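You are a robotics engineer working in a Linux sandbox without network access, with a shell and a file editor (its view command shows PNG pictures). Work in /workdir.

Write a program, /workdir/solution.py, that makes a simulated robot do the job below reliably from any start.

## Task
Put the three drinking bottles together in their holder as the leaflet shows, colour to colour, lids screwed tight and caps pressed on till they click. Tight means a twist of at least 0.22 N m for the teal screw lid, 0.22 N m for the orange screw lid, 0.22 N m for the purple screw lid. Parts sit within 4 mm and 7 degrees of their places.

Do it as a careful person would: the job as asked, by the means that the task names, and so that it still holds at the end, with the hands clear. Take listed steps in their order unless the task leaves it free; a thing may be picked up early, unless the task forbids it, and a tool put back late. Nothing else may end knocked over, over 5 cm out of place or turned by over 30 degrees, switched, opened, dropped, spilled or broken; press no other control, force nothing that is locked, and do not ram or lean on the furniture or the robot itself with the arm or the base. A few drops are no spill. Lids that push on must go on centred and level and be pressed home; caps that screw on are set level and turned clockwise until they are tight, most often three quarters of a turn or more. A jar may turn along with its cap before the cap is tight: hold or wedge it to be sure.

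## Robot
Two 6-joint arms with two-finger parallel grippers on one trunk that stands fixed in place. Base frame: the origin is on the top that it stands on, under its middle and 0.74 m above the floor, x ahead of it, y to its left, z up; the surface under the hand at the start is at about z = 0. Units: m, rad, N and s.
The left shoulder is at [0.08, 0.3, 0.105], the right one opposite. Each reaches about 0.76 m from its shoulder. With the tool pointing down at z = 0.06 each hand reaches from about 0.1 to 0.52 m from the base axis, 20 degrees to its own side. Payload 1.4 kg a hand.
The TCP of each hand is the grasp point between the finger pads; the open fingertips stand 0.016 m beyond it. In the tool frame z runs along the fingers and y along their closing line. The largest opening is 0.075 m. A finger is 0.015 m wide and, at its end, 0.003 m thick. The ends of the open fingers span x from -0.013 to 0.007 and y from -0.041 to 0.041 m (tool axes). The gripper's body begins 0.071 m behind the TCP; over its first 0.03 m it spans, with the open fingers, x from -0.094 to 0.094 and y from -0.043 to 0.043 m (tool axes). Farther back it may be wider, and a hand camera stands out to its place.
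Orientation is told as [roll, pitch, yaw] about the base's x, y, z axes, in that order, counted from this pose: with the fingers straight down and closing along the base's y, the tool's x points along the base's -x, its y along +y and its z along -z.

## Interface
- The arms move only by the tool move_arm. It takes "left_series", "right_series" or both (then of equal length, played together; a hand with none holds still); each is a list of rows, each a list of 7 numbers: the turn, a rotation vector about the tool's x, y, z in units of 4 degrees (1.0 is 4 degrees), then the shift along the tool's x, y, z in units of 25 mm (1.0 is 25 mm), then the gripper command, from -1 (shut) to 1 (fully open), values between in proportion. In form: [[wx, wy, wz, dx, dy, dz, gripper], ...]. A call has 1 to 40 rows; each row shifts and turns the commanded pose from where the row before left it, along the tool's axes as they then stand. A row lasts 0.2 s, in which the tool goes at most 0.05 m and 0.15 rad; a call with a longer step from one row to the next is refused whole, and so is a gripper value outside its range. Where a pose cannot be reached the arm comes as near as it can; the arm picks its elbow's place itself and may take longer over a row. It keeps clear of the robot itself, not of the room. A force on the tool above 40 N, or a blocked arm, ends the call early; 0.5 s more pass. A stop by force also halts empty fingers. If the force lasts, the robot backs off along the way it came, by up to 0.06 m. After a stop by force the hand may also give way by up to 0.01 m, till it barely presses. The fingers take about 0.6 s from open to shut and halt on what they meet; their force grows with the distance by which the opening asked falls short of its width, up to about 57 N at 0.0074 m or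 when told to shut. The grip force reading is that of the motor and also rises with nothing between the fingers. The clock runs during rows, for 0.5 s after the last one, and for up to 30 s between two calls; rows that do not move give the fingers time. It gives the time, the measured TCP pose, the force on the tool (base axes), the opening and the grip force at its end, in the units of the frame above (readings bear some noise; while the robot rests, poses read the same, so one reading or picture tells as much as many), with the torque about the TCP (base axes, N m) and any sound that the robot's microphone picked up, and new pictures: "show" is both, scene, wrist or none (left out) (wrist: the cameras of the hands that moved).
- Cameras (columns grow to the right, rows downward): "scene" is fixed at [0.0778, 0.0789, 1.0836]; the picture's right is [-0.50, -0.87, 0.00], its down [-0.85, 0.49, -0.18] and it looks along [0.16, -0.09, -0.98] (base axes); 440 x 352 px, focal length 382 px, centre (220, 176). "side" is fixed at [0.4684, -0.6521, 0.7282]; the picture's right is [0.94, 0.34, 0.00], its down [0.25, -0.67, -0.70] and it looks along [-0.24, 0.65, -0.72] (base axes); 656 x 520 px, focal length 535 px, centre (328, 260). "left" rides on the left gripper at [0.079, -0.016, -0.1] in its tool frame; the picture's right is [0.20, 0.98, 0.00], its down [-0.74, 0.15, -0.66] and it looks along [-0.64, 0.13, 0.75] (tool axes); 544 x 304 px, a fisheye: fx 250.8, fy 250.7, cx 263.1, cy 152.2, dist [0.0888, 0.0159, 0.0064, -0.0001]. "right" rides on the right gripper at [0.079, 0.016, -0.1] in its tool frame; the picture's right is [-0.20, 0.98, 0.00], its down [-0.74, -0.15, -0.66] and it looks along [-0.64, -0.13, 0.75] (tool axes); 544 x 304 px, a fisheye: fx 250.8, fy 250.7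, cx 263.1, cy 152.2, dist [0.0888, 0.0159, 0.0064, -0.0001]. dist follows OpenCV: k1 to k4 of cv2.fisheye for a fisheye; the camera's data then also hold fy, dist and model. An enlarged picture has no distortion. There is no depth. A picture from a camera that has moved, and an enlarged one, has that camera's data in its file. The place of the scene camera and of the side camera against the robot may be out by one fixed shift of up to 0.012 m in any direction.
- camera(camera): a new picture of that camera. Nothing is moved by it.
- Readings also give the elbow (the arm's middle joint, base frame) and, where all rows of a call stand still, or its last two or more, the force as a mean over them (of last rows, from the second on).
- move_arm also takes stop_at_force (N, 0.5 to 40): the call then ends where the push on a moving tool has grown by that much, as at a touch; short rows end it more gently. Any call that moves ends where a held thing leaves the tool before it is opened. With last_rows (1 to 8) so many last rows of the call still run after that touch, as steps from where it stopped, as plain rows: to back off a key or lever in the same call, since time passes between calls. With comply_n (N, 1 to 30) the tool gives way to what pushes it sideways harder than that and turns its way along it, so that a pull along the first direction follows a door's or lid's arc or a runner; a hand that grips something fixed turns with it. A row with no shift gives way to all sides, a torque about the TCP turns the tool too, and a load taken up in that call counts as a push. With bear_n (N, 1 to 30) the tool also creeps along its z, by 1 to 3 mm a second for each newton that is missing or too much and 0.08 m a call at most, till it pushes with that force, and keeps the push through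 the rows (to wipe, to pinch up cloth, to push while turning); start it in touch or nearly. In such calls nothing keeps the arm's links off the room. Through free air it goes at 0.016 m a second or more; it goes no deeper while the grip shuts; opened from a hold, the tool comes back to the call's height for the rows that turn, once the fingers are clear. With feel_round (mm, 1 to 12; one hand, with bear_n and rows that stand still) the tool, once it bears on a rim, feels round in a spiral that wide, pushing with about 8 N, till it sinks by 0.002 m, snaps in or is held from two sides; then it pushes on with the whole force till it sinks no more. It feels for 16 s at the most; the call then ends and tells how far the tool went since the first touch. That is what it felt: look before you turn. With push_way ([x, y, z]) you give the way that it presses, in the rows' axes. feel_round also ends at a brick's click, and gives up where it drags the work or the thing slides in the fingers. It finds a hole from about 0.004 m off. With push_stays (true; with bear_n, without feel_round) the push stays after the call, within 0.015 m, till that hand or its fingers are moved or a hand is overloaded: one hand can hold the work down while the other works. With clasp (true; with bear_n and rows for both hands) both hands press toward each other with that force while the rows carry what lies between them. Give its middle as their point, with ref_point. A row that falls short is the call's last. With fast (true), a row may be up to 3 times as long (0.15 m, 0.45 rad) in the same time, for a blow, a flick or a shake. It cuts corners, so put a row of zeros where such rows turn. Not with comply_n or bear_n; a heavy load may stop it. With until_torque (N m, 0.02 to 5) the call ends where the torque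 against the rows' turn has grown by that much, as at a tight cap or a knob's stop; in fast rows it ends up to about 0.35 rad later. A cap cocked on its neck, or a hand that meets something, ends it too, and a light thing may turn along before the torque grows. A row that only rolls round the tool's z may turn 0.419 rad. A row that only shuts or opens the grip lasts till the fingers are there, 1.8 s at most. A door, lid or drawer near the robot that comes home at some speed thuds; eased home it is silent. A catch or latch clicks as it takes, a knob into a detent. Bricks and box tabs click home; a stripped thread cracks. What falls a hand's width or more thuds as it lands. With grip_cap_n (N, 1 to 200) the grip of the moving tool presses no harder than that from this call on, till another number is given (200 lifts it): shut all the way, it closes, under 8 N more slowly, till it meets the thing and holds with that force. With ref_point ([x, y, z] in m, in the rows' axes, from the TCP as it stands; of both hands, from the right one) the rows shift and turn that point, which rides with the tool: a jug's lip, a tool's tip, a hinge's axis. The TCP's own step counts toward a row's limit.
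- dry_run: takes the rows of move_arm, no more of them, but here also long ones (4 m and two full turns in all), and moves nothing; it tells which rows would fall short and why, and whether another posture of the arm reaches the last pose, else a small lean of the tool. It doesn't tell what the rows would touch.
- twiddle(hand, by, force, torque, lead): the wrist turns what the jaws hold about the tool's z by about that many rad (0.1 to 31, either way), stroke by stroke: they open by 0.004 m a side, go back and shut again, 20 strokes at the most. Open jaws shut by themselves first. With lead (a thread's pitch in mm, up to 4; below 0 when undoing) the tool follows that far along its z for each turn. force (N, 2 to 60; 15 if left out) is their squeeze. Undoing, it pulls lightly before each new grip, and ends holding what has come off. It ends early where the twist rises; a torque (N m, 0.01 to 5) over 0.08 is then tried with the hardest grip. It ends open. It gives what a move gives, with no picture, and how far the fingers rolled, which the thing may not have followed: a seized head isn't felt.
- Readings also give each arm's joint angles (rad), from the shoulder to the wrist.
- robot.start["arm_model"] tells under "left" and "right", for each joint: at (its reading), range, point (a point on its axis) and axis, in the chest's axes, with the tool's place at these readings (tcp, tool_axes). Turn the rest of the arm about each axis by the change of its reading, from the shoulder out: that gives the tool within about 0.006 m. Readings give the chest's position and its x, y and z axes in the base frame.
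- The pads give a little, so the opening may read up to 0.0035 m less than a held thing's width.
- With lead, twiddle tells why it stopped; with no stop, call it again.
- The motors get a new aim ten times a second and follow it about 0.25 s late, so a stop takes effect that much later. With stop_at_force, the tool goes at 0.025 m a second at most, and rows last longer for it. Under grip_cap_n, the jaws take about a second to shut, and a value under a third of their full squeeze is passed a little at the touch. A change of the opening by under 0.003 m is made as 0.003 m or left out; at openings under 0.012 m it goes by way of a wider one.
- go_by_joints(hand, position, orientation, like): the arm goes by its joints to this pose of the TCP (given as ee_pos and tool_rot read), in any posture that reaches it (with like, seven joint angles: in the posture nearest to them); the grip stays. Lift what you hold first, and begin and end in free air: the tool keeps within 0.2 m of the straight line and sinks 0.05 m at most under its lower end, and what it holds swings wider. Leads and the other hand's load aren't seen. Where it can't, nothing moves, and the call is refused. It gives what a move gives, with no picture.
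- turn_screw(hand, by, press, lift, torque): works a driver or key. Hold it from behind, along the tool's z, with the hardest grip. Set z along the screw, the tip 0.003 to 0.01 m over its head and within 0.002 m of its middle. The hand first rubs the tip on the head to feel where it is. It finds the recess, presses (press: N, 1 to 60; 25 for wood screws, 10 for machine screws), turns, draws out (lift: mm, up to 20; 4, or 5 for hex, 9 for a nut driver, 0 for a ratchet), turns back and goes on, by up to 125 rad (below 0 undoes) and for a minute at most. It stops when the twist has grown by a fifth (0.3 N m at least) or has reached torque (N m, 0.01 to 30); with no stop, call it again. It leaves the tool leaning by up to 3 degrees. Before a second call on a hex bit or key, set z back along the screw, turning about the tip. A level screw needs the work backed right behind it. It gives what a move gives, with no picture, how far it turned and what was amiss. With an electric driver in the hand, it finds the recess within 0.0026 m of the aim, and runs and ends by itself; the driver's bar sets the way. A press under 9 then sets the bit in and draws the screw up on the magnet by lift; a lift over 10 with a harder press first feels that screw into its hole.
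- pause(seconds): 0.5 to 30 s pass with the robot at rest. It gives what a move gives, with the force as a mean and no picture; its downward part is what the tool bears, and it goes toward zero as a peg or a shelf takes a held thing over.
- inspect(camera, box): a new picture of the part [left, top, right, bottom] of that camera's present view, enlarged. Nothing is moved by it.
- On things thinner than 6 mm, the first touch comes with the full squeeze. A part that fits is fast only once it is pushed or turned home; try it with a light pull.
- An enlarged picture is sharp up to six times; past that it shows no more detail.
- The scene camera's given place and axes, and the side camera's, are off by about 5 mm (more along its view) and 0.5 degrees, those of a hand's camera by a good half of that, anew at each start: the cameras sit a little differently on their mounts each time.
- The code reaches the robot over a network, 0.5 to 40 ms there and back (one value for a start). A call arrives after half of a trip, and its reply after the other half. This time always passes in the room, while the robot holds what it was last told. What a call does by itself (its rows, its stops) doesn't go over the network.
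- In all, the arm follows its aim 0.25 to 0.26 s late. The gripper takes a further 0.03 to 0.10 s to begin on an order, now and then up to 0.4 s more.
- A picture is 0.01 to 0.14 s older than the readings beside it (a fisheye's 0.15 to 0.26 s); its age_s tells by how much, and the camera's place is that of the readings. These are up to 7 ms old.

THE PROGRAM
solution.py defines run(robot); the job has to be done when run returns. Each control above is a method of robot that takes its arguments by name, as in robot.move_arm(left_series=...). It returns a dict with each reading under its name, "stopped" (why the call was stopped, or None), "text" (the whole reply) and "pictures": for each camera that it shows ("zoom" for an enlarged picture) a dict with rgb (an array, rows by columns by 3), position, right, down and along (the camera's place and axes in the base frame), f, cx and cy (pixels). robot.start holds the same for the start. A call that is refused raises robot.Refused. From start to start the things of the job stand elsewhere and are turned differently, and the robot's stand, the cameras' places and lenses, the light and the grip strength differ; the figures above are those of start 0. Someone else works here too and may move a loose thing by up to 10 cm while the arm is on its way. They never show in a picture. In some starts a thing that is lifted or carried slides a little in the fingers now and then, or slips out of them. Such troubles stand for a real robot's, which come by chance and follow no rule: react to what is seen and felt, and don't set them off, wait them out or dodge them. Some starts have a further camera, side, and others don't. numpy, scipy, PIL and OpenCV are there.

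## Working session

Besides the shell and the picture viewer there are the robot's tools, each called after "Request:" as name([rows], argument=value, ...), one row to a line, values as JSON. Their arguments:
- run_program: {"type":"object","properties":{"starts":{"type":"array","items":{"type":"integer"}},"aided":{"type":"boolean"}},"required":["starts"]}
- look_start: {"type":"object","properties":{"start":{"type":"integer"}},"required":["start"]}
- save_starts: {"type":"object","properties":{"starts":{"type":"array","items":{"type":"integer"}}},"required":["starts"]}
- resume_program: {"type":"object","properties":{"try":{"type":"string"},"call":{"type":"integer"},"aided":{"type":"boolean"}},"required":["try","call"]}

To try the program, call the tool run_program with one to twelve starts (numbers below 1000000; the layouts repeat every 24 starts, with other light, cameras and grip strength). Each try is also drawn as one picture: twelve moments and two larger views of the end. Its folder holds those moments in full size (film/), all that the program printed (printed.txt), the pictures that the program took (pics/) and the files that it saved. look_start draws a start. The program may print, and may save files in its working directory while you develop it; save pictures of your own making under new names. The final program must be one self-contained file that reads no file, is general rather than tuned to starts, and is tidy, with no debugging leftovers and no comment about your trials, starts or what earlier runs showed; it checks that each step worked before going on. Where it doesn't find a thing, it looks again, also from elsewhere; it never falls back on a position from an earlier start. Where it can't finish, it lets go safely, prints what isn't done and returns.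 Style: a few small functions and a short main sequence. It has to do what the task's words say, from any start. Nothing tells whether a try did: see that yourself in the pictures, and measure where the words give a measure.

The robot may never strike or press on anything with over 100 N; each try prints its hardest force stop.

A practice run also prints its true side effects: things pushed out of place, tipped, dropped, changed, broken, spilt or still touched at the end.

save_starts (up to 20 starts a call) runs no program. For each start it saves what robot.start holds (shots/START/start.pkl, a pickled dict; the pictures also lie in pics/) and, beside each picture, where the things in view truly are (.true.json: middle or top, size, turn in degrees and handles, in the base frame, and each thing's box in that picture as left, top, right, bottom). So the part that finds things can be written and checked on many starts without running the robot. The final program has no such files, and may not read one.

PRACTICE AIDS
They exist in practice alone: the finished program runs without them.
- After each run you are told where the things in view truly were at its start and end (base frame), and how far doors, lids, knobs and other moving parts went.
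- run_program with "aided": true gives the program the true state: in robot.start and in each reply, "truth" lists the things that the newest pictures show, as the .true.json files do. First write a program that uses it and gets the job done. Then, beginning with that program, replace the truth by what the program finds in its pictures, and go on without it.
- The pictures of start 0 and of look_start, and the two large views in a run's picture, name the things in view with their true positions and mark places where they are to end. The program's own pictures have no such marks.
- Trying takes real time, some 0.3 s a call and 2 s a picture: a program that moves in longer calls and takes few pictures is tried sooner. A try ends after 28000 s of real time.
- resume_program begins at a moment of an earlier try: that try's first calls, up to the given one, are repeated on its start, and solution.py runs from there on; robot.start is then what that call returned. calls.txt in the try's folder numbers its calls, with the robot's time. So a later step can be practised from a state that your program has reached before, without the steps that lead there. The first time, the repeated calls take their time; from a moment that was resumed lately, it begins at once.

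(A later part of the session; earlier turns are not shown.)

```bash
cd /workdir && cat src/p1*.py src/p2*.py src/p3*.py
```

```text
"""Put three drinking bottles together in their holder.

Outline models of the parts are fitted to the pictures. One Kalman filter keeps the places of the parts
together with the errors of the arms and cameras, so every look also calibrates the robot. Grasps and paths
are searched against that model, and every step is looked at before the next one begins.
Units are m, rad and N; poses are 4 x 4 matrices, and a part's z axis runs from its foot to its top.
"""
import collections
import contextlib
import functools
import itertools

import cv2
import numpy as np
from numpy.linalg import inv, norm, solve
from scipy.spatial.distance import cdist
from scipy.spatial.transform import Rotation

X, Y, Z = np.eye(3)
MM, DEG = 1e-3, np.pi / 180


class Trouble(Exception):
    """A step did not work out; the caller looks again and tries anew."""


# ---------------------------------------------------------------------------------------------- geometry

def unit(v):
    return v / (norm(v, axis=-1, keepdims=True) + 1e-12)


def pose(shift=(0, 0, 0), turn=(0, 0, 0)):
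    """Poses from shifts and rotation vectors."""
    shift, turn = np.broadcast_arrays(np.array(shift, float), np.array(turn, float))
    T = np.zeros(shift.shape[:-1] + (4, 4))
    T[..., :3, :3] = Rotation.from_rotvec(turn.reshape(-1, 3).copy()).as_matrix().reshape(shift.shape + (3,))
    T[..., :3, 3], T[..., 3, 3] = shift, 1
    return T


def spin(axis, angle):
    return pose(turn=np.multiply.outer(angle, axis))


def slide(axis, length):
    return pose(np.multiply.outer(length, axis))


def step_between(a, b):
    """Shift and rotation vector, in a's axes, that lead from pose a to pose b."""
    T = inv(a) @ b
    return np.r_[T[:3, 3], Rotation.from_matrix(T[:3, :3]).as_rotvec()]


def stepped(T, step):
    return T @ pose(step[..., :3], step[..., 3:])


def carry(T, points):
    return points @ T[..., :3, :3].swapaxes(-1, -2) + T[..., None, :3, 3]


def adjoint(T):
    R = T[:3, :3]
    return np.block([[R, np.cross(T[:3, 3], R, axis=0)], [np.zeros((3, 3)), R]])


def spun_like(T, like):
    """Pose T, spun about its own z axis so that it is turned as nearly as can be like another."""
    R = T[:3, :3].T @ like[:3, :3]
    return T @ spin(Z, np.arctan2(R[1, 0] - R[0, 1], R[0, 0] + R[1, 1]))


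def angle_between(a, b):
    return np.arccos(np.clip((unit(a) * unit(b)).sum(-1), -1, 1))


def grid(*axes):
    return np.stack(np.meshgrid(*axes, indexing="ij"), -1).reshape(-1, len(axes))


def spread(shift, turn):
    """Standard deviations of a pose, given in mm and degrees."""
    return np.r_[np.ones(3) * shift * MM, np.ones(3) * turn * DEG]


def around(count):
    return (np.arange(count) + 0.5) * 2 * np.pi / count


def radial(angle):
    return np.stack([np.cos(angle), np.sin(angle), np.zeros_like(angle)], -1)


# ---------------------------------------------------------------------------------------------- belief

class Belief:
    """Joint covariance of the small errors of all frames, six numbers each."""

    def __init__(self):
        self.frames, self.P = [], np.zeros((0, 0))

    def add(self, frame):
        self.frames.append(frame)
        self.P = np.pad(self.P, (0, 6))
        return slice(len(self.P) - 6, len(self.P))

    def update(self, H, information, pull):
        """Kalman step in information form for a measurement of H times the errors."""
        gain = self.P @ H.T @ inv(np.eye(len(H)) + information @ H @ self.P @ H.T)
        self.P -= gain @ information @ H @ self.P
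        self.P = (self.P + self.P.T) / 2
        for frame, step in zip(self.frames, (gain @ pull).reshape(-1, 6)):
            frame.correct(step)

    def measure(self, H, value, sigma):
        self.update(H, np.diag(sigma ** -2.0), value / sigma ** 2)


class Frame:
    """An uncertain pose that rides on a parent frame, or on the table if it has none."""

    def __init__(self, belief, local, sigma, parent=None):
        self.belief, self.local, self.parent = belief, local, parent
        self.slot = belief.add(self)
        self.loosen(sigma)

    def pose(self):
        return self.parent.pose() @ self.local if self.parent else self.local

    def rides_on(self, frame):
        return self.parent is frame or self.parent is not None and self.parent.rides_on(frame)

    def correct(self, step):
        self.local = stepped(self.local, step)

    def own_jacobian(self):
        return adjoint(self.pose())

    def jacobian(self):
        """How the frame moves, as a twist in base axes, with each error in the belief."""
        J = self.parent.jacobian() if self.parent else np.zeros((6, len(self.belief.P)))
        J[:, self.slot] += self.own_jacobian()
        return J

    def jacobian_against(self, other):
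        return adjoint(inv(self.pose())) @ (self.jacobian() - (other.jacobian() if other else 0))

    def loosen(self, sigma, keep=1.0):
        P = self.belief.P
        P[self.slot] *= keep
        P[:, self.slot] *= keep
        P[self.slot, self.slot] += np.diag(sigma ** 2)

    def loosen_in(self, axes, sigma):
        """Add doubt that is given in the axes of another pose."""
        A = adjoint(inv(self.pose()) @ axes)
        self.belief.P[self.slot, self.slot] += A * sigma ** 2 @ A.T

    def attach(self, parent):
        """Ride on another frame from now on, without moving."""
        F = np.eye(len(self.belief.P))
        F[self.slot] = self.jacobian_against(parent)
        self.belief.P = F @ self.belief.P @ F.T
        self.local, self.parent = inv(parent.pose()) @ self.pose() if parent else self.pose(), parent

    def reset(self, local, sigma, parent=None):
        self.local, self.parent = local, parent
        self.loosen(sigma, keep=0)

# ---------------------------------------------------------------------------------------------- shapes

class Shape:
    """A solid in its own axes. Its marks are surface points by paint, where None is the part's own paint."""

    def hides(self, points, eye):
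        """Which of the points this solid hides from the eye."""
        way = unit(eye - points)
        along = ((self.middle - points) * way).sum(1)
        half = np.sqrt(np.maximum(self.reach ** 2 + along ** 2 - ((self.middle - points) ** 2).sum(1), 0))
        first, last = np.maximum(along - half, 0.5 * MM), np.minimum(along + half, norm(eye - points, axis=1))
        hidden = (half > 0) & (last > first)
        depth = first[hidden, None] + (last - first)[hidden, None] * np.linspace(0, 1, 48) ** 1.5
        samples = points[hidden, None] + way[hidden, None] * depth[..., None]
        hidden[hidden] = (self.distance(samples) < -0.3 * MM).any(1)
        return hidden


class Turned(Shape):
    """A round part. Its profile lists radius and height in mm, and whether a crease shows there."""
    CELL = 0.25 * MM

    def __init__(self, profile, rings, **other_rings):
        profile = np.array(profile, float)
        self.corners, self.creased = profile[:, :2] * MM, profile[:, 2] > 0
        self.marks = {paint: np.vstack([r * radial(around(12)) + h * Z for r, h in group]) * MM
                      for paint, group in {None: rings, **other_rings}.items()}
        self.sides = np.roll(self.corners, -1, 0) - self.corners
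        self.normals = unit(self.sides[:, ::-1] * [1, -1])
        self.radius, self.height = self.corners.max(0)
        self.middle, self.reach = Z * self.height / 2, np.hypot(self.radius, self.height / 2)
        solid = np.zeros((int(self.height / self.CELL) + 200, int(self.radius / self.CELL) + 100), np.uint8)
        cv2.fillPoly(solid, [np.round((self.corners / self.CELL + [-0.5, 99.5]) * 8).astype(np.int32)], 1, shift=3)
        outside, inside = (cv2.distanceTransform(m, cv2.DIST_L2, 5) for m in (1 - solid, solid))
        self.field = (outside - inside + solid) * self.CELL

    def distance(self, points):
        row, column = points[..., 2] / self.CELL + 100, np.hypot(points[..., 0], points[..., 1]) / self.CELL
        i, j = np.clip(row, 0, len(self.field) - 1), np.minimum(column, self.field.shape[1] - 1)
        return self.field[i.astype(int), j.astype(int)] + np.hypot(row - i, column - j) * self.CELL

    def bulk(self, points):
        """Roughly the distance from the part, were it solid."""
        return np.maximum(norm(points[:, :2], axis=1) - self.radius, np.abs(points[:, 2] - self.height / 2) - self.height / 2)

    def edges(self, eye, spacing):
        """Points, directions and group numbers of the outlines and creases that the eye sees."""
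        out, facing, rows = np.hypot(*eye[:2]), np.arctan2(eye[1], eye[0]), []
        for k, ((r, h), side, normal) in enumerate(zip(self.corners, self.sides, self.normals)):
            if r > 0:
                angle = around(max(10, int(2 * np.pi * r / spacing)))
                sight = np.c_[out * np.cos(angle) - r, np.full(len(angle), eye[2] - h)]
                below, above = sight @ self.normals[k - 1] > 0, sight @ normal > 0
                rows += [(r, h, a, 0, 1, 0, k) for a in angle[(below != above) | (below & self.creased[k])]]
            count = int(norm(side) / spacing + 0.3)
            grazing = (normal[0] * r - normal[1] * (eye[2] - h)) / (normal[0] * out + 1e-9)
            if normal[0] > 0.3 and abs(grazing) < 0.98:
                rows += [(*(r, h) + side * (i + 0.5) / count, way * np.arccos(grazing), way * side[0], 0,
                          way * side[1], k + 50) for i in range(count) for way in (1, -1)]
        r, h, angle, outward, along, upward, group = np.array(rows).T[..., None]
        spoke = radial(angle[:, 0] + facing)
        points = spoke * r + Z * h
        seen = ~self.hides(points, eye)
        return points[seen], unit(spoke * outward + np.cross(Z, spoke) * along + Z * upward)[seen], group[seen, 0]

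    def hull(self):
        """Balls that stand for the part while it is carried."""
        heights = np.linspace(3 * MM, self.height - 3 * MM, int(self.height / 0.015) + 2)
        ring = radial(around(int(self.radius / 0.0025) + 1)) * (self.radius - 3 * MM)
        points = (ring + heights[:, None, None] * Z).reshape(-1, 3)
        return np.c_[points, np.full(len(points), 3 * MM)]


class Block(Shape):
    """A box that stands on its origin, with more lines (lists of points) drawn on it."""

    def __init__(self, size, lines, marks, **other_marks):
        self.half, self.marks = np.array(size) / 2, {None: marks, **other_marks}
        self.middle, self.reach, self.radius = Z * self.half[2], norm(self.half), self.half[0]
        top = rectangle(0, 0, *self.half[:2], size[2])
        self.lines = [top, *lines] + [np.array([corner, corner * [1, 1, 0]]) for corner in top[:4]]

    def distance(self, points):
        beyond = np.abs(points - self.middle) - self.half
        return norm(np.maximum(beyond, 0), axis=-1) + np.minimum(beyond.max(-1), 0)

    bulk = distance

    def hull(self):
        return np.c_[self.middle + self.half * grid(*[(-1, 1)] * 3), np.zeros(8)]

    def edges(self, eye, spacing):
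        rows = []
        for k, line in enumerate(self.lines):
            run = np.r_[0, np.cumsum(norm(np.diff(line, axis=0), axis=1))]
            at = np.arange(spacing / 2, run[-1], spacing)
            here, ahead = (np.stack([np.interp(at + d, run, c) for c in line.T], 1) for d in (0, 1e-5))
            rows.append(np.c_[here, unit(ahead - here), np.full(len(at), k)])
        rows = np.vstack(rows)
        rows = rows[~self.hides(rows[:, :3], eye)]
        return rows[:, :3], rows[:, 3:6], rows[:, 6]


def rectangle(x, y, half_x, half_y, z):
    return [x, y, z] + np.array([(1, 1, 0), (-1, 1, 0), (-1, -1, 0), (1, -1, 0), (1, 1, 0)]) * [half_x, half_y, 0]


def circle(x, y, radius, z):
    return [x, y, z] + radius * radial(np.linspace(0, 2 * np.pi, 73))


COLOURS = ("teal", "orange", "purple")
POCKETS = {colour: np.array([0.0085, y, 0]) for colour, y in zip(COLOURS, (0.087, 0, -0.087))}
SHAPES = {
    "bottle": Turned([(0, 0, 0), (26.7, 0, 1), (29, 2.5, 0), (29, 91, 0), (27.5, 95, 0), (25.3, 97.7, 0),
                      (23.7, 99.3, 1), (23.7, 112.5, 0), (23.1, 114, 1), (21.7, 114, 1), (21.7, 99, 0), (26, 94, 0),
                      (26, 4, 0), (0, 4, 0)], [(29, 10), (29, 35), (29, 60), (29, 85), (27.5, 95), (15, 0), (15, 4)]),
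    "basket": Turned([(0, 0, 0), (9, 0, 1), (20.3, 14, 1), (20.3, 62, 0), (23.8, 62, 1), (23.8, 64.5, 1),
                      (20.4, 64.5, 1), (20.4, 74, 1), (17.8, 74, 1), (17.8, 15, 0), (8, 3, 0), (0, 3, 0)],
                     [(15, 7), (20.3, 17), (20.3, 38), (20.3, 58), (22, 64.5), (19.1, 74)]),
    "lid": Turned([(24.5, 0, 1), (28.4, 0, 1), (28.5, 25.4, 0), (26.1, 29, 1), (16, 29, 1), (16, 35, 1), (15, 36, 1),
                   (6.3, 36, 1), (4.5, 34.2, 1), (4.5, 26, 1), (24.5, 26, 0)],
                  [(28.5, 8), (28.5, 20), (22, 29), (11, 36), (15, 26)]),
    "straw": Turned([(0, 0, 0), (3, 0, 0), (4, 3, 0), (4, 128, 0), (7, 128, 1), (7, 145.5, 0), (5.5, 150, 1),
                     (2.4, 150, 1), (2.4, 140, 0), (0, 140, 0)], [(4, 70), (4, 90), (4, 110)]),
    "sleeved straw": Turned([(0, 0, 0), (7, 0, 1), (7, 46, 1), (4, 46, 1), (4, 128, 0), (7, 128, 1), (7, 145.5, 0),
                             (5.5, 150, 1), (2.4, 150, 1), (2.4, 140, 0), (0, 140, 0)],
                            [(4, 70), (4, 90), (4, 110)], dark=[(7, 15), (7, 35)]),
    "sleeve": Turned([(0, 0, 0), (7, 0, 1), (7, 46, 1), (4.7, 46, 1), (4.7, 1, 0), (0, 1, 0)], [(7, 15), (7, 35)]),
    "cap": Turned([(16.3, 0, 1), (19.5, 0, 1), (19.5, 32, 1), (16, 36, 1), (0, 36, 0), (0, 33, 0), (16.3, 33, 0)],
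                  [(19.5, 8), (19.5, 24), (11, 36), (8, 33)]),
    "cup": Turned([(0, 0, 0), (24, 0, 1), (24, 42, 1), (21.5, 42, 1), (21.5, 1, 0), (0, 1, 0)], [(24, 20), (22.7, 42), (21.5, 30)]),
    "holder": Block((0.104, 0.27, 0.034), [circle(x, y, 0.03, 0.034) for x, y, _ in POCKETS.values()]
                    + [rectangle(-0.0405, y, 0.0115, 0.0215, 0.034)[[3, 0, 1]] for _, y, _ in POCKETS.values()],
                    grid((-0.04, 0, 0.042), (-0.125, -0.043, 0.043, 0.125), [0.034]),
                    **{colour: grid((-0.046, -0.035), (y - 0.013, y, y + 0.013), [0.034])
                       for colour, (_, y, _) in POCKETS.items()}),
    "leaflet": Block((0.305, 0.43, 0.004), [], None),
    "next workplace": Block((0.5, 0.3, 0.5), [], None),
}

# In the leaflet's order: what each part sits on and how high over that one's foot. Then how far over this
# place the part is still clear of everything, where the close fit begins, where the fingers leave it, and
# how far off centre it may come in.
Seat = collections.namedtuple("Seat", "on height clear fit leave play")
SEATS = {"bottle": Seat("holder", 0.008, 0.026, 0.026, 0, 0.001),
         "basket": Seat("bottle", 0.052, 0.062, 0.058, 0.016, 0.002),
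         "lid": Seat("bottle", 0.103, 0.023, 0.0135, 0.009, 0.0008),
         "straw": Seat("lid", -0.092, 0.128, 0.128, 0, 0.0008),
         "cap": Seat("lid", 0.029, 0.029, 0.007, 0.001, 0.001)}


class Thing(Frame):
    """Something on the table. It is no obstacle and hides nothing until it has been found."""

    def __init__(self, belief, kind, colour=None):
        super().__init__(belief, pose(), spread(0, 0))
        self.kind, self.colour, self.shape = kind, colour, SHAPES["sleeved straw" if kind == "straw" else kind]
        self.name = f"{colour} {kind}" if colour else kind
        self.paint = colour or {"holder": "wood", "cup": "dark", "sleeve": "dark"}.get(kind, "white")
        self.found, self.trust, self.looks, self.mishaps = False, 0, 0, 0

    def middle(self):
        return carry(self.pose(), self.shape.middle[None])[0]

    def hull(self):
        return carry(self.pose(), self.shape.hull()[:, :3])

    def jolt(self, size):
        """Allow that it has slid in the fingers, or that it or what it sits in has been nudged."""
        if isinstance(self.parent, Thing):
            self.parent.jolt(size)
            self.loosen(size * spread(0.1, 0.1))
        elif self.parent:
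            self.loosen_in(self.parent.pose(), size * spread([1, 0.1, 1], [0.2, 1.4, 0.2]))
        else:
            lean = 0.5 * (self.kind != "holder")
            self.loosen_in(pose(self.middle()), size * spread([1, 1, lean / 2], [lean, lean, 0.5]))

    def doubt(self):
        """Allow that it, or what it sits in, has been moved."""
        if isinstance(self.parent, Thing):
            return self.parent.doubt()
        self.trust, self.looks = min(self.trust, 0.1), 0
        self.jolt(8)


class Place:
    """Where a part of one kind belongs at the bottle of one colour, once the place before it is done."""

    def __init__(self, kind, colour, seat, before):
        self.colour, self.name, self.seat, self.before = colour, f"{kind} ({colour})", seat, before
        self.local = pose(POCKETS[colour] * (kind == "bottle") + SEATS[kind].height * Z)
        self.part, self.done = None, False

    def pose(self, above=0):
        return self.seat.pose() @ self.local @ slide(Z, above)

    def is_open(self):
        return not self.done and (self.before is None or self.before.done)


# ---------------------------------------------------------------------------------------------- arms

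UPPER_ARM, FOREARM, FOREARM_BEND, WRIST = 0.264, 0.2523, 0.2402, 0.074
TOOL = np.array([0.044, 0, 0.1663])
LINKS = [(np.zeros(3), Z), (0.02 * X, Y), (UPPER_ARM * Z, Y),
         (FOREARM * (np.cos(FOREARM_BEND) * Z - np.sin(FOREARM_BEND) * X), Y), (WRIST * Z, X), (np.zeros(3), Z)]
LOWEST = np.array([-2.4, -1.45, 0.45, -1.45, -1.3, -2.0])
HIGHEST = np.array([2.4, 1.95, 2.9, 1.5, 1.3, 2.0])
STIFFNESS = np.array([80, 80, 80, 10, 10, 10])
HOME = np.array([0, 0.45, 1.31, 1.4, 0, 0])
DOWN = spin(Y, np.pi)
WIDE, MOST_GIVE = 0.075, 0.125
PLAY = spread(0.7, 0.2)
# Balls (x, y, z, radius) for the scene camera's pole and the feet of the arms, and the room round the feet
# that the robot keeps its hands out of.
POLE = np.array([(0, 0, 0, 0.055), (0, 0, 0.05, 0.05)] + [(-z / 3, 0, z, 0.03) for z in np.arange(0.09, 0.7, 0.04)])
POSTS = np.vstack([POLE, [(0.06, y, z, 0.042) for y in (-0.3, 0.3) for z in (0.02, 0.06, 0.1)]])
ROUND_FEET = np.array([(0.06, foot + y, z, radius) for foot in (-0.3, 0.3) for y, z, radius in (
    (0, 0.092, 0.073), (0, 0.025, 0.052), (-0.075, 0, 0.071), (0.075, 0, 0.071))])


def finger_balls():
    """Balls (x, y, z, radius in the tool's axes) that fill one finger, its pad at y = 0."""
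    balls = []
    for z in (13.5, 9, 4, -2, -9, -17, -26, -36, -47, -59):
        radius = np.interp(z, (-62, 0, 16), (13.5, 3.8, 2))
        back = np.interp(z, (-58, -40, -20, 0, 15), (-94, -50, -28, -14, -6))
        across = np.linspace(6 - radius, back + radius, int((6 - back - 2 * radius) / (1.6 * radius)) + 2)
        balls += [(x, radius, z, radius) for x in across]
    return np.array(balls) * MM


def link_balls(side):
    """For each frame of the arm from the shoulder on, the balls that ride on it."""
    upper = [(0, 0, z, 42) for z in (70, 120, 170, 220, 264)]
    fore = [(-x, 0, z, 38) for x, z in ((55, 30), (60, 80), (60, 130), (60, 180), (60, 240))]
    wrist = [(0, 0, 35, 36), (-45, 0, 74, 38), (-75, 0, 74, 38)]
    hand = [(x, y, -81, 15) for x in (-84, -64, -44, -24, -4) for y in (-32, -11, 11, 32)]
    hand += [(-84, 0, -108, 24)] + [(-44, 0, z, 33) for z in (-112, -140, -168)]
    hand += [(88, -17 * side, -111, 21)] + [(x, -10 * side, -131 + x / 5, 11) for x in (0, 20, 40, 60)]
    return [(frame, np.array(balls) * MM) for frame, balls in ((1, upper), (2, fore), (3, wrist), (6, hand))]


FINGER = finger_balls()


def frame_of(picture):
    T = pose(picture["position"])
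    T[:3, :3] = Rotation.from_matrix(np.array([picture["right"], picture["down"], picture["along"]]).T).as_matrix()
    return T


class Arm(Frame):
    """One arm. Its six errors are those of the joint readings; the tool and the camera ride on it."""

    def __init__(self, belief, robot, name):
        self.robot, self.name, self.side = robot, name, 1 if name == "left" else -1
        self.foot = np.array([0.06, 0.3 * self.side, 0.105])
        self.links, self.load, self.sounds, self.gape = link_balls(self.side), None, "", WIDE
        self.q, self.offset, self.parked = HOME, np.zeros(6), np.array([1.3 * self.side, -0.65, 1.75, 1.4, 0, 0])
        super().__init__(belief, None, np.array([0.6, 0.6, 0.6, 2.6, 2.6, 2.6]) * DEG,
                         Frame(belief, pose(), spread(20, 0)))
        self.tool = Frame(belief, pose(), PLAY, self)
        belief.measure(self.jacobian_against(None)[:3], np.zeros(3), np.full(3, 1.5 * MM))
        self.read(robot.start)
        self.opening, self.aim = min(self.width, WIDE), self.reading
        self.mount = inv(self.reading) @ frame_of(robot.start["pictures"][name])
        self.camera = Frame(belief, self.mount, spread(2.5, 0.3), self.tool)

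    def frames(self, q):
        T, frames = pose(self.foot), []
        for k, (shift, axis) in enumerate(LINKS):
            T = T @ pose(shift, q[..., k, None] * axis)
            frames.append(T)
        return frames + [T @ pose(TOOL)]

    def inverse(self, T):
        """Joint angles of the ideal arm for tool poses; NaN where it is too short."""
        x, y, z = np.moveaxis(T[..., :3, 3] - T[..., :3, :3] @ TOOL - self.foot, -1, 0)
        swing = np.arctan2(y, x)
        M = spin(Z, -swing) @ T
        pitch = np.arctan2(M[..., 0, 2], M[..., 2, 2]) % (2 * np.pi)
        out, up = np.hypot(x, y) - 0.02 - WRIST * np.sin(pitch), z - WRIST * np.cos(pitch)
        cosine = (out ** 2 + up ** 2 - UPPER_ARM ** 2 - FOREARM ** 2) / (2 * UPPER_ARM * FOREARM)
        bend = np.arccos(np.where(np.abs(cosine) <= 1, cosine, np.nan))
        shoulder = np.arctan2(out, up) - np.arctan2(FOREARM * np.sin(bend), UPPER_ARM + FOREARM * cosine)
        return np.stack([swing, shoulder, bend + FOREARM_BEND, pitch - shoulder - bend - FOREARM_BEND,
                         -np.arcsin(np.clip(M[..., 1, 2], -1, 1)), np.arctan2(M[..., 1, 0], M[..., 1, 1])], -1)

    def joints_for(self, T):
        """The joint readings at which the tool truly stands at these poses."""
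        return self.inverse(inv(self.parent.local) @ T @ inv(self.tool.local)) - self.offset

    def tool_at(self, q):
        return self.parent.local @ self.frames(q + self.offset)[-1] @ self.tool.local

    def pose(self):
        return self.parent.local @ self.frames(self.q + self.offset)[-1]

    def correct(self, step):
        self.offset = self.offset + step

    def own_jacobian(self):
        frames = self.frames(self.q + self.offset)
        return np.stack([adjoint(self.parent.local @ T)[:, 3:] @ axis for T, (_, axis) in zip(frames, LINKS)], 1)

    def settle_at(self, q):
        """Take new joint angles; what was learnt of the play at the old ones fades."""
        keep = np.exp(-norm(q - self.q) / 0.7)
        self.tool.local = stepped(pose(), keep * step_between(pose(), self.tool.local))
        self.tool.loosen(PLAY * np.sqrt(1 - keep ** 2), keep)
        self.q = q

    def read(self, reply):
        self.reply, self.width = reply, reply[f"{self.name}_grip_width"]
        self.sounds += str(reply.get("heard", ""))
        turned = Rotation.from_euler("xyz", reply[f"{self.name}_tool_rot"]).as_rotvec()
        self.reading = pose(reply[f"{self.name}_ee_pos"], turned) @ DOWN
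        self.settle_at(self.inverse(self.reading))

    def balls(self, q, width, load=None):
        """Centres and radii of the balls that fill the arm; a load is a shape and its pose in the tool."""
        finger = FINGER + [0, width / 2, 0, 0]
        parts = self.links + [(6, finger), (6, finger * [1, -1, 1, 1])]
        if load:
            hull = load[0].hull()
            parts.append((6, np.c_[carry(load[1], hull[:, :3]), hull[:, 3]]))
        frames = self.frames(q + self.offset)
        frames[6] = frames[6] @ self.tool.local
        centres = [carry(self.parent.local @ frames[k], balls[:, :3]) for k, balls in parts]
        return np.concatenate(centres, -2), np.concatenate([balls[:, 3] for _, balls in parts])

    def carried(self):
        return self.load and (self.load.shape, self.load.local)

    def strained(self, q, push):
        """The aim at which the springy joints, held at q, push with this force and torque (base axes)."""
        frames = self.frames(q + self.offset)
        axes = np.stack([T[..., :3, :3] @ axis for T, (_, axis) in zip(frames, LINKS)], -2)
        arms = np.stack([frames[-1][..., :3, 3] - T[..., :3, 3] for T in frames[:-1]], -2)
        return q + (np.cross(axes, arms) @ push[:3] + axes @ push[3:]) / STIFFNESS

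    def follow(self, path, rest=1, push=None):
        """Move through these joint angles and then stand still for some rows.

        In touch with something, push is the force and torque to keep up on the way. In free air it is None,
        and the move makes up for the lag that the joints' friction and the load have left.
        """
        if push is not None:
            path = [self.strained(q, push) for q in path]
        poses, rows = [self.aim] + [self.frames(q)[-1] for q in path], []
        for a, b in zip(poses, poses[1:]):
            step = step_between(a, b)
            count = int(max(norm(step[:3]) / 0.048, norm(step[3:]) / 0.145)) + 1
            between = stepped(a, np.linspace(0, 1, count + 1)[:, None] * step)
            rows += [step_between(c, d) for c, d in zip(between, between[1:])]
        rows = [[*row[3:] / (4 * DEG), *row[:3] / 0.025, 2 * self.opening / WIDE - 1]
                for row in rows + [np.zeros(6)] * rest]
        for k in range(0, len(rows), 40):
            self.read(self.robot.move_arm(**{f"{self.name}_series": np.array(rows[k:k + 40]).tolist()}))
            if self.reply["stopped"]:
                break
        self.aim = self.reading if push is None or self.reply["stopped"] else poses[-1]
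        if push is None and norm(step_between(self.reading, poses[-1])[:3]) > 0.025:
            return self.reply["stopped"] or "it fell short"
        return self.reply["stopped"]

    def sweep(self, a, b, spacing):
        """Joint angles from a to b, at which the tool is about that far apart."""
        frames = self.frames(np.linspace(a, b, 5))[-1]
        steps = np.array([step_between(c, d) for c, d in zip(frames, frames[1:])])
        length = np.maximum(norm(steps[:, :3], axis=1), norm(steps[:, 3:], axis=1) / 3).max() * 4
        return np.linspace(a, b, int(length / spacing) + 2)[1:]

    def glide(self, goal, spacing=0.02, push=None):
        """Move the tool along a straight line to a true pose."""
        start = self.tool.pose()
        step = step_between(start, goal)
        count = int(max(norm(step[:3]), norm(step[3:]) / 3) / spacing) + 1
        path = self.joints_for(stepped(start, np.linspace(0, 1, count + 1)[1:, None] * step))
        if not np.all(slack(path) > -0.05):
            raise Trouble(f"the {self.name} arm cannot follow a straight line")
        return self.follow(path, push=push)

    def settle_on(self, goal):
        """Correct what is left of a move, till the tool is close to a true pose."""
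        for _ in range(3):
            if norm(step_between(self.tool.pose(), goal)[:3]) > 1.8 * MM:
                self.glide(goal)
        if norm(step_between(self.tool.pose(), goal)[:3]) > 6 * MM:
            raise Trouble(f"the {self.name} hand does not get to its aim")

    def set_fingers(self, opening):
        self.opening, self.gape = opening, opening or self.gape
        self.follow([], push=downward(0))

    def give(self, q, force):
        """How far the aim must lie from the tool for a downward push, as a share of what the arm allows."""
        aim = self.strained(q, downward(force))
        give = norm(self.tool_at(aim)[..., :3, 3] - self.tool_at(q)[..., :3, 3], axis=-1) / MOST_GIVE
        return np.where(slack(aim) > -0.05, give, np.inf)


def downward(force):
    return np.r_[-force * Z, 0, 0, 0]


def slack(q):
    """How far joint angles are from their limits; negative beyond them or out of reach."""
    return np.nan_to_num(np.minimum(q - LOWEST, HIGHEST - q).min(-1), nan=-1)
```

```bash
cd /workdir && cat src/p4*.py src/p5*.py
```

```text
# ---------------------------------------------------------------------------------------------- seeing

PAINTS = {"teal": ((160, 0.25, 0.04), (200, 1, 9)), "orange": ((5, 0.5, 0.06), (31, 1, 9)),
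          "purple": ((250, 0.22, 0.04), (300, 1, 9)), "wood": ((20, 0.18, 0.2), (45, 0.6, 9)),
          "white": ((0, 0, 0.45), (360, 0.25, 9)), "dark": ((0, 0, 0), (360, 0.6, 0.6))}


def contrast(a, b):
    """Product of two colour differences, in which hue counts more than brightness."""
    grey_a, grey_b = a.mean(-1), b.mean(-1)
    return 3 * (a * b).sum(-1) - 8 * grey_a * grey_b


class View:
    """A picture, the camera frame that took it, and the arms as they stood."""

    def __init__(self, world, picture, camera, offset):
        self.world, self.camera, self.offset = world, camera, offset
        self.rgb, self.lens = picture["rgb"], picture.get("dist")
        self.focal = np.array([picture["f"], picture.get("fy", picture["f"])])
        self.centre = np.array([picture["cx"], picture["cy"]]) - 0.5
        self.size = np.array(self.rgb.shape[1::-1])
        self.image = cv2.GaussianBlur(self.rgb.astype(np.float32), (0, 0), 0.7)
        self.refresh()

    def refresh(self):
        self.pose = self.camera.pose() @ self.offset
        self.eye, self.inverse = self.pose[:3, 3], inv(self.pose)
        balls = np.vstack([np.c_[arm.balls(arm.q, arm.width)] for arm in self.world.arms] + [POSTS])
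        self.balls = balls[norm(balls[:, :3] - self.eye, axis=1) > 0.055]
        self.doubt = self.camera.jacobian() @ self.world.belief.P @ self.camera.jacobian().T

    def own_covariance(self, T):
        """The camera's share in the doubt about where a thing at pose T will show."""
        return adjoint(inv(T)) @ self.doubt @ adjoint(inv(T)).T

    def pixels(self, points):
        ahead = carry(self.inverse, points)
        if self.lens is None:
            return ahead[..., :2] / np.maximum(ahead[..., 2:], MM) * self.focal + self.centre
        off = angle_between(ahead, Z)[..., None]
        return unit(ahead[..., :2]) * off * np.polyval([*self.lens[::-1], 1], off ** 2) * self.focal + self.centre

    def pixel_size(self, point):
        return norm(point - self.eye) / self.focal[0]

    def shows(self, points, but=None):
        """Which points lie in the picture with nothing known in front of them."""
        pixels = self.pixels(points)
        seen = np.all((pixels > 3) & (pixels < self.size - 4), axis=1)
        seen[seen] = in_sight(self.world, self.eye, points[seen], self.balls, but)
        return seen

    def outline(self, thing, T, spacing):
        """The thing's edges at pose T: their points, pixels, normals and groups, and which of them show."""
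        points, directions, groups = thing.shape.edges(carry(inv(T), self.eye[None])[0], spacing)
        pixels = self.pixels(carry(T, points))
        along = unit(self.pixels(carry(T, points + directions * 1e-4)) - pixels)
        return points, pixels, along[:, ::-1] * [1, -1], groups, self.shows(carry(T, points), thing)

    def marks(self, thing, T):
        """For each of the thing's paints, the pixels at which it should show."""
        eye = carry(inv(T), self.eye[None])[0]
        for paint, marks in thing.shape.marks.items():
            marks = carry(T, marks[~thing.shape.hides(marks, eye)])
            marks = marks[self.shows(marks, thing)]
            if len(marks) > 3:
                yield paint or thing.paint, self.pixels(marks)

    def sample(self, layer, pixels):
        at = pixels.astype(np.float32).reshape(len(pixels), -1, 2)
        values = cv2.remap(layer, at[..., 0], at[..., 1], cv2.INTER_LINEAR, borderMode=cv2.BORDER_REPLICATE)
        return values.reshape(pixels.shape[:-1] + layer.shape[2:])

    def paints(self):
        _, saturation, value = cv2.split(cv2.cvtColor(self.image[::4, ::4].copy(), cv2.COLOR_RGB2HSV))
        pale = saturation <= max(0.4, np.percentile(saturation, 20))
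        white = np.median(self.image[::4, ::4][pale & (value >= np.percentile(value[pale], 75))], 0)
        hsv = cv2.cvtColor(self.image / (white + 1), cv2.COLOR_RGB2HSV)
        return {name: cv2.inRange(hsv, *limits) for name, limits in PAINTS.items()}

    def grain(self):
        """Edge strength, and its direction as cosine and sine of the doubled angle."""
        dx, dy = (cv2.Sobel(self.image, -1, *order) / (4 * self.image.mean(-1, keepdims=True) + 100)
                  for order in ((1, 0), (0, 1)))
        xx, xy, yy = contrast(dx, dx), contrast(dx, dy), contrast(dy, dy)
        return np.array([xx + yy, xx - yy, 2 * xy]) / (xx + yy + 0.012)

    def nearest_edges(self, pixels, normals, sigma):
        """For each pixel, how far along its normal the likeliest edge lies, and how clear that is."""
        offsets = np.arange(-int(2 * sigma) - 2, int(2 * sigma) + 2.1, 0.5)
        line = pixels[:, None] + normals[:, None] * offsets[:, None]
        colours = sum(self.sample(self.image, line + k * normals[:, None, ::-1] * [1, -1]) for k in (-1, 0, 1)) / 3
        change, offsets = colours[:, 4:] - colours[:, :-4], offsets[2:-2]
        slope = np.sqrt(np.maximum(contrast(change, change), 1e-6))
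        relative = slope / ((colours[:, 4:] + colours[:, :-4]).mean(-1) / 2 + 25)
        clear = relative ** 2 / (relative ** 2 + 0.07 ** 2) * np.sqrt(slope / slope.max(1, keepdims=True))
        before, here, after = slope[:, :-2], slope[:, 1:-1], slope[:, 2:]
        clear, offsets = clear[:, 1:-1] * (here >= before) * (here > after), offsets[1:-1]
        best = np.arange(len(pixels)), (clear * np.exp(-0.5 * (offsets / sigma) ** 2)).argmax(1)
        vertex = 0.25 * (before - after)[best] / np.minimum((before + after - 2 * here)[best], -1e-6)
        return offsets[best[1]] + np.clip(vertex, -0.5, 0.5), clear[best]


def in_sight(world, eye, points, balls, but=None):
    """Which points neither the arms, the shelf nor a known thing hide from the eye."""
    things = [thing for thing in world.obstacles() if thing is not but]
    bounds = np.vstack([*((*thing.middle(), thing.shape.reach) for thing in things), balls + [0, 0, 0, 1.5 * MM]])
    along = unit(points - eye) @ (bounds[:, :3] - eye).T
    passes = ((bounds[:, :3] - eye) ** 2).sum(1) - along ** 2 < bounds[:, 3] ** 2
    seen = ~(passes & (along > 0) & (along < norm(points - eye, axis=1)[:, None]))[:, len(things):].any(1)
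    if eye[2] > world.shelf[2]:
        seen &= np.cross(world.shelf - eye, points - eye)[:, 1] > 0
    for thing, near in zip(things, passes.T):
        near = near & seen
        if near.any():
            T = inv(thing.pose())
            seen[near] = ~thing.shape.hides(carry(T, points[near]), carry(T, eye[None])[0])
    return seen


class Fit:
    """A thing's outline fitted to a picture, starting near a pose whose covariance is given."""

    def __init__(self, view, thing, start, covariance, step):
        self.thing, self.start, self.step, self.quality, self.surprise = thing, start, step, 0, np.inf
        size = view.pixel_size(carry(start, thing.shape.middle[None])[0])
        finest = max(1, 0.3 * MM / size)
        prior = inv(covariance + np.diag(spread(0.2, 0.2) ** 2))
        for sigma in finest * np.array([4, 3, 2.2, 1.6, 1.2, 1, 1]):
            self.pose = stepped(start, self.step)
            spacing = max(3 * size, thing.shape.reach / 60, MM)
            points, pixels, normals, groups, seen = view.outline(thing, self.pose, spacing)
            self.share = seen.mean()
            if seen.sum() < 20:
                return
            points, pixels, normals, groups = points[seen], pixels[seen], normals[seen], groups[seen]
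            moved = view.pixels(carry(self.pose, points + 1e-5 * np.eye(3)[:, None])) - pixels
            J = (moved * normals).sum(-1).T * 1e5
            J = np.c_[J, np.cross(points, J)]
            gaps, clear = view.nearest_edges(pixels, normals, sigma)
            gaps, members = gaps + J @ self.step, groups[:, None] == np.unique(groups)
            for k in range(4):
                weights = clear / (1 + ((gaps - J @ self.step) / (sigma * (0.7 if k else 2))) ** 2) ** 2
                weights /= (0.7 * sigma) ** 2
                shared = (J * weights[:, None]).T @ members
                bias = shared / (weights @ members + (0.3 * finest) ** -2)
                self.information = (J * weights[:, None]).T @ J - bias @ shared.T
                self.pull = J.T @ (weights * gaps) - bias @ ((weights * gaps) @ members)
                self.step = solve(self.information + prior, self.pull)
        self.pose, self.surprise = stepped(start, self.step), np.sqrt(self.step @ prior @ self.step)
        self.edges = np.mean(clear * np.exp(-0.5 * ((gaps - J @ self.step) / finest) ** 2))
        self.painted = min((view.sample(view.paints[paint], marks).mean() / 255
                            for paint, marks in view.marks(thing, self.pose)), default=0.6)
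        self.quality = self.edges * min(1, 0.3 + self.painted) * len(gaps) / (len(gaps) + 5)
        if thing.kind == "basket":
            self.quality = self.edges * len(gaps) / (len(gaps) + 5) * slotted(view, thing, self.pose)


def slotted(view, basket, T):
    """A factor for a basket's fit: over 1 if the 18 slots show in its wall, under 1 if they do not."""
    eye = carry(inv(T), view.eye[None])[0]
    height, angle = grid((0.025, 0.031, 0.045, 0.051), np.arange(-55, 56, 2.5) * DEG + np.arctan2(eye[1], eye[0])).T
    wall = 0.0203 * radial(angle) + height[:, None] * Z
    seen = ~basket.shape.hides(wall, eye) & view.shows(carry(T, wall), basket)
    if seen.mean() < 0.25:
        return 0.85
    before, here, after = (np.log(view.sample(view.image, view.pixels(carry(T @ spin(Z, turn), wall[seen]))).mean(1) + 10)
                           for turn in (-10 * DEG, 0, 10 * DEG))
    ripple = np.clip(here - (before + after) / 2, -0.3, 0.3)
    return 0.5 + abs(np.mean(ripple * np.exp(18j * angle[seen]))) / np.sqrt(np.mean(ripple ** 2) / 2 + 0.012 ** 2)


def slide_over(view, thing, start, covariance, layers):
    """Slide the thing's outline over the picture; the best score and the step that gives it."""
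    middle = thing.shape.middle
    size = view.pixel_size(carry(start, middle[None])[0])
    _, pixels, normals, _, seen = view.outline(thing, start, max(3 * size, thing.shape.reach / 14))
    if seen.sum() < 10:
        return 0, np.zeros(6)
    centre, *nudged = view.pixels(carry(stepped(start, np.vstack([np.zeros(6), 1e-5 * np.eye(6)])), middle[None]))
    H = (np.vstack(nudged) - centre).T * 1e5
    scatter = H @ covariance @ H.T + 4 * np.eye(2)
    stride = max(1, int(0.8 * MM / size))
    span = np.minimum(3 * np.sqrt(np.diag(scatter)) / stride, 90).astype(int)
    x, y = normals[seen].T / np.sqrt(seen.sum() + 0.3 * (~seen).sum())
    probes = [("cosine", pixels[seen], x * x - y * y), ("sine", pixels[seen], 2 * x * y)]
    probes += [(paint, marks, np.full(len(marks), 0.3 / len(marks) / len(thing.shape.marks)))
               for paint, marks in view.marks(thing, start)]
    score, window = np.zeros(2 * span[::-1] + 1, np.float32), (2 * span + 1).tolist()
    for name, places, weights in probes:
        layer = layers(name, stride)
        for place, weight in zip(((places + 0.5) / stride - 0.5).tolist(), weights.tolist()):
            cv2.scaleAdd(cv2.getRectSubPix(layer, window, place), weight, score, score)
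    shifts = grid(*(np.arange(-n, n + 1) * stride for n in span))
    score = score.T.ravel() - 0.004 * (shifts @ inv(scatter) * shifts).sum(1)
    return score.max(), covariance @ H.T @ solve(scatter, shifts[score.argmax()])


def best_fits(view, thing, starts, count, unexplained=1):
    """Fits of the thing from those starts (poses with their covariances) that match the picture best."""
    @functools.cache
    def layers(name, stride):
        grain = {"cosine": view.grain[1], "sine": view.grain[2]}
        layer = grain[name] * stride ** 0.5 if name in grain else view.paints[name] / np.float32(255)
        layer = cv2.resize(layer * unexplained, None, fx=1 / stride, fy=1 / stride, interpolation=cv2.INTER_AREA)
        return cv2.GaussianBlur(layer, (0, 0), 1.2)

    slid = sorted(((*slide_over(view, thing, *start, layers), start) for start in starts), key=lambda s: -s[0])
    return [Fit(view, thing, *start, step) for score, step, start in slid[:count] if score > 0.2]


def learn(view, thing, fit):
    soften = inv(np.eye(6) + fit.information @ np.diag(spread(0.15, 0.25) ** 2))
    pull = fit.pull + fit.information @ (step_between(thing.pose(), fit.pose) - fit.step)
    view.world.belief.update(thing.jacobian_against(view.camera), soften @ fit.information, soften @ pull)
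    thing.fit = fit
    view.refresh()


def track(view, thing, least=0.35):
    """Fit a known thing, weigh the trust in it and let the belief learn from it. True if it shows."""
    start, detail = thing.pose(), thing.shape.radius / view.pixel_size(thing.middle())
    share = view.outline(thing, start, thing.shape.reach / 10)[-1].mean()
    if share < (0.07 if thing.kind == "holder" else 0.15) or detail < 4 or view.pixel_size(thing.middle()) > 2.5 * MM:
        return False
    H = thing.jacobian_against(view.camera)
    covariance = H @ view.world.belief.P @ H.T
    leans = [covariance[k] / np.sqrt(covariance[k, k]) for k in (3, 4) if covariance[k, k] > (3 * DEG) ** 2]
    steps = [np.zeros(6)] + [lean * size for lean in leans for size in (-2, -1, 1, 2)]
    fits = best_fits(view, thing, [(stepped(start, step), covariance) for step in steps], 2)
    fit = max((f for f in fits if f.surprise < 6 and f.share > 0.6 * share), key=lambda f: f.quality, default=None)
    thing.fit = fit
    evidence = (fit.quality if fit else 0) - (0.52 if thing.kind == "basket" else 0.45)
    thing.trust = min(thing.trust + evidence * min(1, 1.5 * share) * min(1, detail / 20 + (evidence > 0)), 0.45)
    if fit and fit.quality >= least:
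        learn(view, thing, fit)
    return bool(fit) and fit.quality >= least


def regain(view, thing):
    """Track a thing even if it has been nudged or has slid in the fingers. True if it shows."""
    belief, trust = view.world.belief, thing.trust
    before = belief.P.copy()
    for size, least in ((0, 0.35), (3, 0.52), (7, 0.56)):
        thing.trust = trust
        thing.jolt(size)
        if track(view, thing, least):
            return True
    belief.P = before
    return False


def resting_poses(thing, spot, upset):
    """Poses in which the thing may rest round a spot; upset ones lie on their side or stand on their head."""
    shape = thing.shape
    if thing.kind == "holder":
        turn, aside = grid(np.arange(-28, 29, 4) * DEG, (-0.07, 0, 0.07)).T
        return pose([*spot, 0]) @ spin(Z, turn) @ slide(Y, aside)
    leans = [(0, 0)]
    if thing.kind in ("lid", "cap"):
        leans += [(turn, 18 * DEG) for turn in around(6)]
    if thing.kind in ("bottle", "basket") or upset and thing.kind != "cup":
        leans += [(turn, np.pi / 2) for turn in around(48 if thing.kind == "straw" else 20)]
    if upset and thing.kind not in ("straw", "cup"):
        leans += [(0, np.pi)]
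    turn, lean = np.array(leans).T
    middle = pose([*spot, 0]) @ slide(Z, resting_height(shape, np.cos(lean)))
    return middle @ spin(Z, turn) @ spin(Y, lean) @ pose(-shape.middle)


def resting_height(shape, upright):
    """Height of the middle of a round part at rest, half a board over the table; upright is its axis' z."""
    lowest = np.multiply.outer(np.sqrt(1 - np.minimum(upright ** 2, 1)), shape.corners[:, 0]) \
        - np.multiply.outer(upright, shape.corners[:, 1] - shape.height / 2)
    return 4 * MM + lowest.max(-1)


def unexplained_part(view):
    """A mask of the pixels that neither the arms nor a known thing cover."""
    mask = np.ones(view.size[::-1], np.uint8)
    for thing in view.world.things:
        if thing.found and thing.paint != "dark" and isinstance(thing.shape, Turned):
            pixels = view.pixels(thing.hull())
            hull = cv2.convexHull(np.clip(pixels, -3000, 3000).astype(np.int32))
            cv2.polylines(cv2.fillConvexPoly(mask, hull, 0), [hull], True, 0, 3 + int(8 * MM / view.pixel_size(thing.middle())))
    for *centre, radius in view.balls[carry(view.inverse, view.balls[:, :3])[:, 2] > 0.05]:
        size = (radius + 0.012 * norm(centre - view.eye)) / view.pixel_size(centre)
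        cv2.circle(mask, np.clip(view.pixels(np.array([centre]))[0], -3000, 3000).astype(int), int(size), 0, -1)
    return mask.astype(np.float32)


def likely_spots(view, thing, unexplained, count):
    """Places on the table where unexplained edges and the thing's colour come together."""
    low, high = view.world.table
    xs, ys = (np.arange(a, b, 5 * MM) for a, b in zip(low, high))
    paint = cv2.dilate(view.paints[thing.paint], np.ones((5, 5), np.uint8)) / np.float32(255)
    busy = cv2.GaussianBlur(paint * (view.grain[0] + 0.3 * bool(thing.colour)) * unexplained, (0, 0), 2)
    heights = {"straw": (0.06, 0.08, 0.1, 0.12, 0.14), "bottle": (0.03, 0.06),
               "basket": (0.03, 0.06)}.get(thing.kind, (0.03,))
    cells = grid(xs, ys, heights)
    heat = view.sample(busy, view.pixels(cells).reshape(len(xs), -1, 2)).ravel()
    heat[heat > 0.05] *= view.shows(cells[heat > 0.05])
    heat, cells = heat.reshape(-1, len(heights)).mean(1), grid(xs, ys)
    width = min(thing.shape.reach, 1.5 * thing.shape.radius) / 0.01
    heat = cv2.GaussianBlur(heat.reshape(len(xs), -1), (0, 0), width, borderType=cv2.BORDER_CONSTANT)
    peaks = np.flatnonzero((heat == cv2.dilate(heat, np.ones((7, 7), np.uint8))) & (heat > 0.03))
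    return cells[peaks[np.argsort(-heat.ravel()[peaks])][:count]]


def resting_covariance(thing, T):
    """How far a thing at rest may be from one of its resting poses, in its own axes."""
    wander = min(7 + thing.shape.reach * 100, 20)
    lean = 1.5 if thing.shape.middle[2] > 0.02 and T[2, 2] > 0.9 else 6
    sigma = spread([wander, wander, 0.3], [0.2, 0.2, 3]) if thing.kind == "holder" else spread([wander, wander, 4], lean)
    A = adjoint(inv(T) @ pose(carry(T, thing.shape.middle[None])[0]))
    return A * sigma ** 2 @ A.T


def search(view, things, upset=False):
    """Look for missing things in a picture; where several would fit one place, the best fit takes it."""
    if all(thing.found for thing in things):
        return
    unexplained, fits = unexplained_part(view), []
    for thing in {(thing.name, thing.shape): thing for thing in things if not thing.found}.values():
        for spot in likely_spots(view, thing, unexplained, 14 if thing.kind in ("basket", "straw", "cup") else 4):
            starts = [(T, resting_covariance(thing, T) + view.own_covariance(T))
                      for T in resting_poses(thing, spot, upset)]
            fits += best_fits(view, thing, starts, 3, unexplained)
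    view.fits = fits
    for fit in sorted((f for f in fits if f.quality > 0.35 and f.share > 0.35), key=lambda f: -f.quality * f.share ** 0.3):
        thing = next((t for t in things if (t.name, t.shape) == (fit.thing.name, fit.thing.shape) and not t.found), None)
        T = set_down(fit, view.eye)
        if thing and has_room(view, thing, T, unexplained):
            thing.reset(T, spread(0, 0))
            view.world.belief.P[thing.slot, thing.slot] = resting_covariance(thing, T)
            thing.trust, thing.looks = 0, 0
            thing.found = track(view, thing, least=0.57 if thing.kind == "basket" else 0.5)
            unexplained = unexplained_part(view)


def set_down(fit, eye):
    """The fitted pose, slid along the line of sight till the thing rests on the table or a board."""
    middle, start = (carry(T, fit.thing.shape.middle[None])[0] for T in (fit.pose, fit.start))
    rest = resting_height(fit.thing.shape, fit.pose[2, 2]) if isinstance(fit.thing.shape, Turned) else start[2]
    return pose((middle - eye) * (rest - middle[2]) / (middle - eye)[2]) @ fit.pose


def has_room(view, thing, T, unexplained):
    """Whether a thing at T keeps out of the known ones, and out of their part of the picture."""
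    _, pixels, _, _, seen = view.outline(thing, T, thing.shape.reach / 10)
    middle = carry(T, thing.shape.middle[None])
    apart = np.all(cdist(middle, POSTS[:, :3]) > POSTS[:, 3] + 0.7 * thing.shape.radius) and all(
        other.shape.bulk(carry(inv(other.pose()), middle)) > 0.4 * thing.shape.radius
        for other in view.world.obstacles() if not other.rides_on(thing) and {other.kind, thing.kind} != {"basket", "cup"})
    return apart and seen.mean() > 0.35 and view.sample(unexplained, pixels[seen]).mean() > 0.5


# ---------------------------------------------------------------------------------------------- planning

PATH_MARGIN = 0.018


def gap_to_balls(centres, radii, balls, margin):
    points = centres.reshape(-1, 3)
    gap, near = np.ones(len(points)), cdist(points, balls[::4, :3]).min(1) < 0.22
    gap[near] = (cdist(points[near], balls[:, :3]) - balls[:, 3] - margin).min(1)
    return (gap.reshape(centres.shape[:-1]) - radii).min(-1)


def self_clearance(world, arm, q, centres, radii):
    """The gap that an arm's balls leave to the margins within which the robot refuses to near itself."""
    other, hand, sizes = world.other(arm), centres[..., 10:, :], radii[10:]
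    folded = norm(hand[..., None, :] - centres[..., None, :3, :], axis=-1) - sizes[:, None] - radii[:3]
    wrist_out = ((arm.frames(q)[5][..., :3, 3] - arm.foot) * radial(q[..., 0])).sum(-1)
    return np.min([gap_to_balls(centres, radii, POLE, 0.028 + 0.08 * POLE[:, 2]),
                   gap_to_balls(centres, radii, np.c_[other.balls(other.q, other.width)][::2], 0.025),
                   gap_to_balls(hand, sizes, ROUND_FEET, 0), folded.min((-2, -1)) - 0.006, wrist_out - 0.025], 0)


def clearance(world, arm, q, width, load=None, skip=(), floor=None):
    """For each row of joint angles, the least gap between the arm with its load and all else."""
    centres, radii = arm.balls(q, width, load)
    points = centres.reshape(-1, 3)
    gap = (world.walls - points[:, :2]).min(1)
    for thing in world.obstacles():
        if thing not in skip and not thing.rides_on(arm):
            near = np.flatnonzero(cdist(points, [thing.middle()])[:, 0] < thing.shape.reach + 0.07)
            gap[near] = np.minimum(gap[near], thing.shape.distance(carry(inv(thing.pose()), points[near])))
    lowest, own = (centres[..., 5:, 2] - radii[5:]).min(-1), self_clearance(world, arm, q, centres, radii)
    above = lowest - world.floor if floor is None else 4 * (lowest - floor)
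    return np.min([(gap.reshape(centres.shape[:-1]) - radii).min(-1), above, np.maximum(own, own / 3)], 0)


def find_path(world, arm, goal):
    """A free way in joint space: straight if that is clear, else by raised or random points."""
    ends = np.array([arm.q, goal])
    gaps = functools.partial(clearance, world, arm, width=arm.width, load=arm.carried())
    end_gaps, end_places = gaps(ends), arm.tool_at(ends)[:, :3, 3]

    @functools.cache
    def clear(a, b):
        q = arm.sweep(points[a], points[b], 0.012)
        wanted = (end_gaps - 2 * MM + 0.2 * cdist(arm.tool_at(q)[:, :3, 3], end_places)).min(1)
        return np.all(gaps(q) >= np.minimum(wanted, PATH_MARGIN))

    rise = np.linspace(0, 1, 30)[:, None]
    detours = -0.7 * rise ** 0.7 * np.eye(6)[1] + 0.45 * rise * world.random.normal(size=(30, 6))
    points = np.clip(np.vstack([ends[0] + detours, ends[1] + detours]), LOWEST - 0.03, HIGHEST + 0.03)
    points[[0, 30]] = ends
    lengths = cdist(points, points)
    routes = sorted(itertools.product(range(30), range(30, 60)),
                    key=lambda r: lengths[0, r[0]] + lengths[r] + lengths[r[1], 30])
    for a, b in routes:
        legs = [(i, j) for i, j in ((0, a), (a, b), (b, 30)) if i != j]
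        if all(clear(*leg) for leg in sorted(legs, key=lambda leg: leg == (a, b))):
            return np.vstack([arm.sweep(points[i], points[j], 0.04) for i, j in legs])
    raise Trouble(f"no free way for the {arm.name} arm")


def travel(world, arm, goal):
    if norm(goal - arm.q) > 0.03 and arm.follow(find_path(world, arm, goal), rest=2):
        raise Trouble(f"the {arm.name} arm was stopped on its way: {arm.reply['stopped']}")
```

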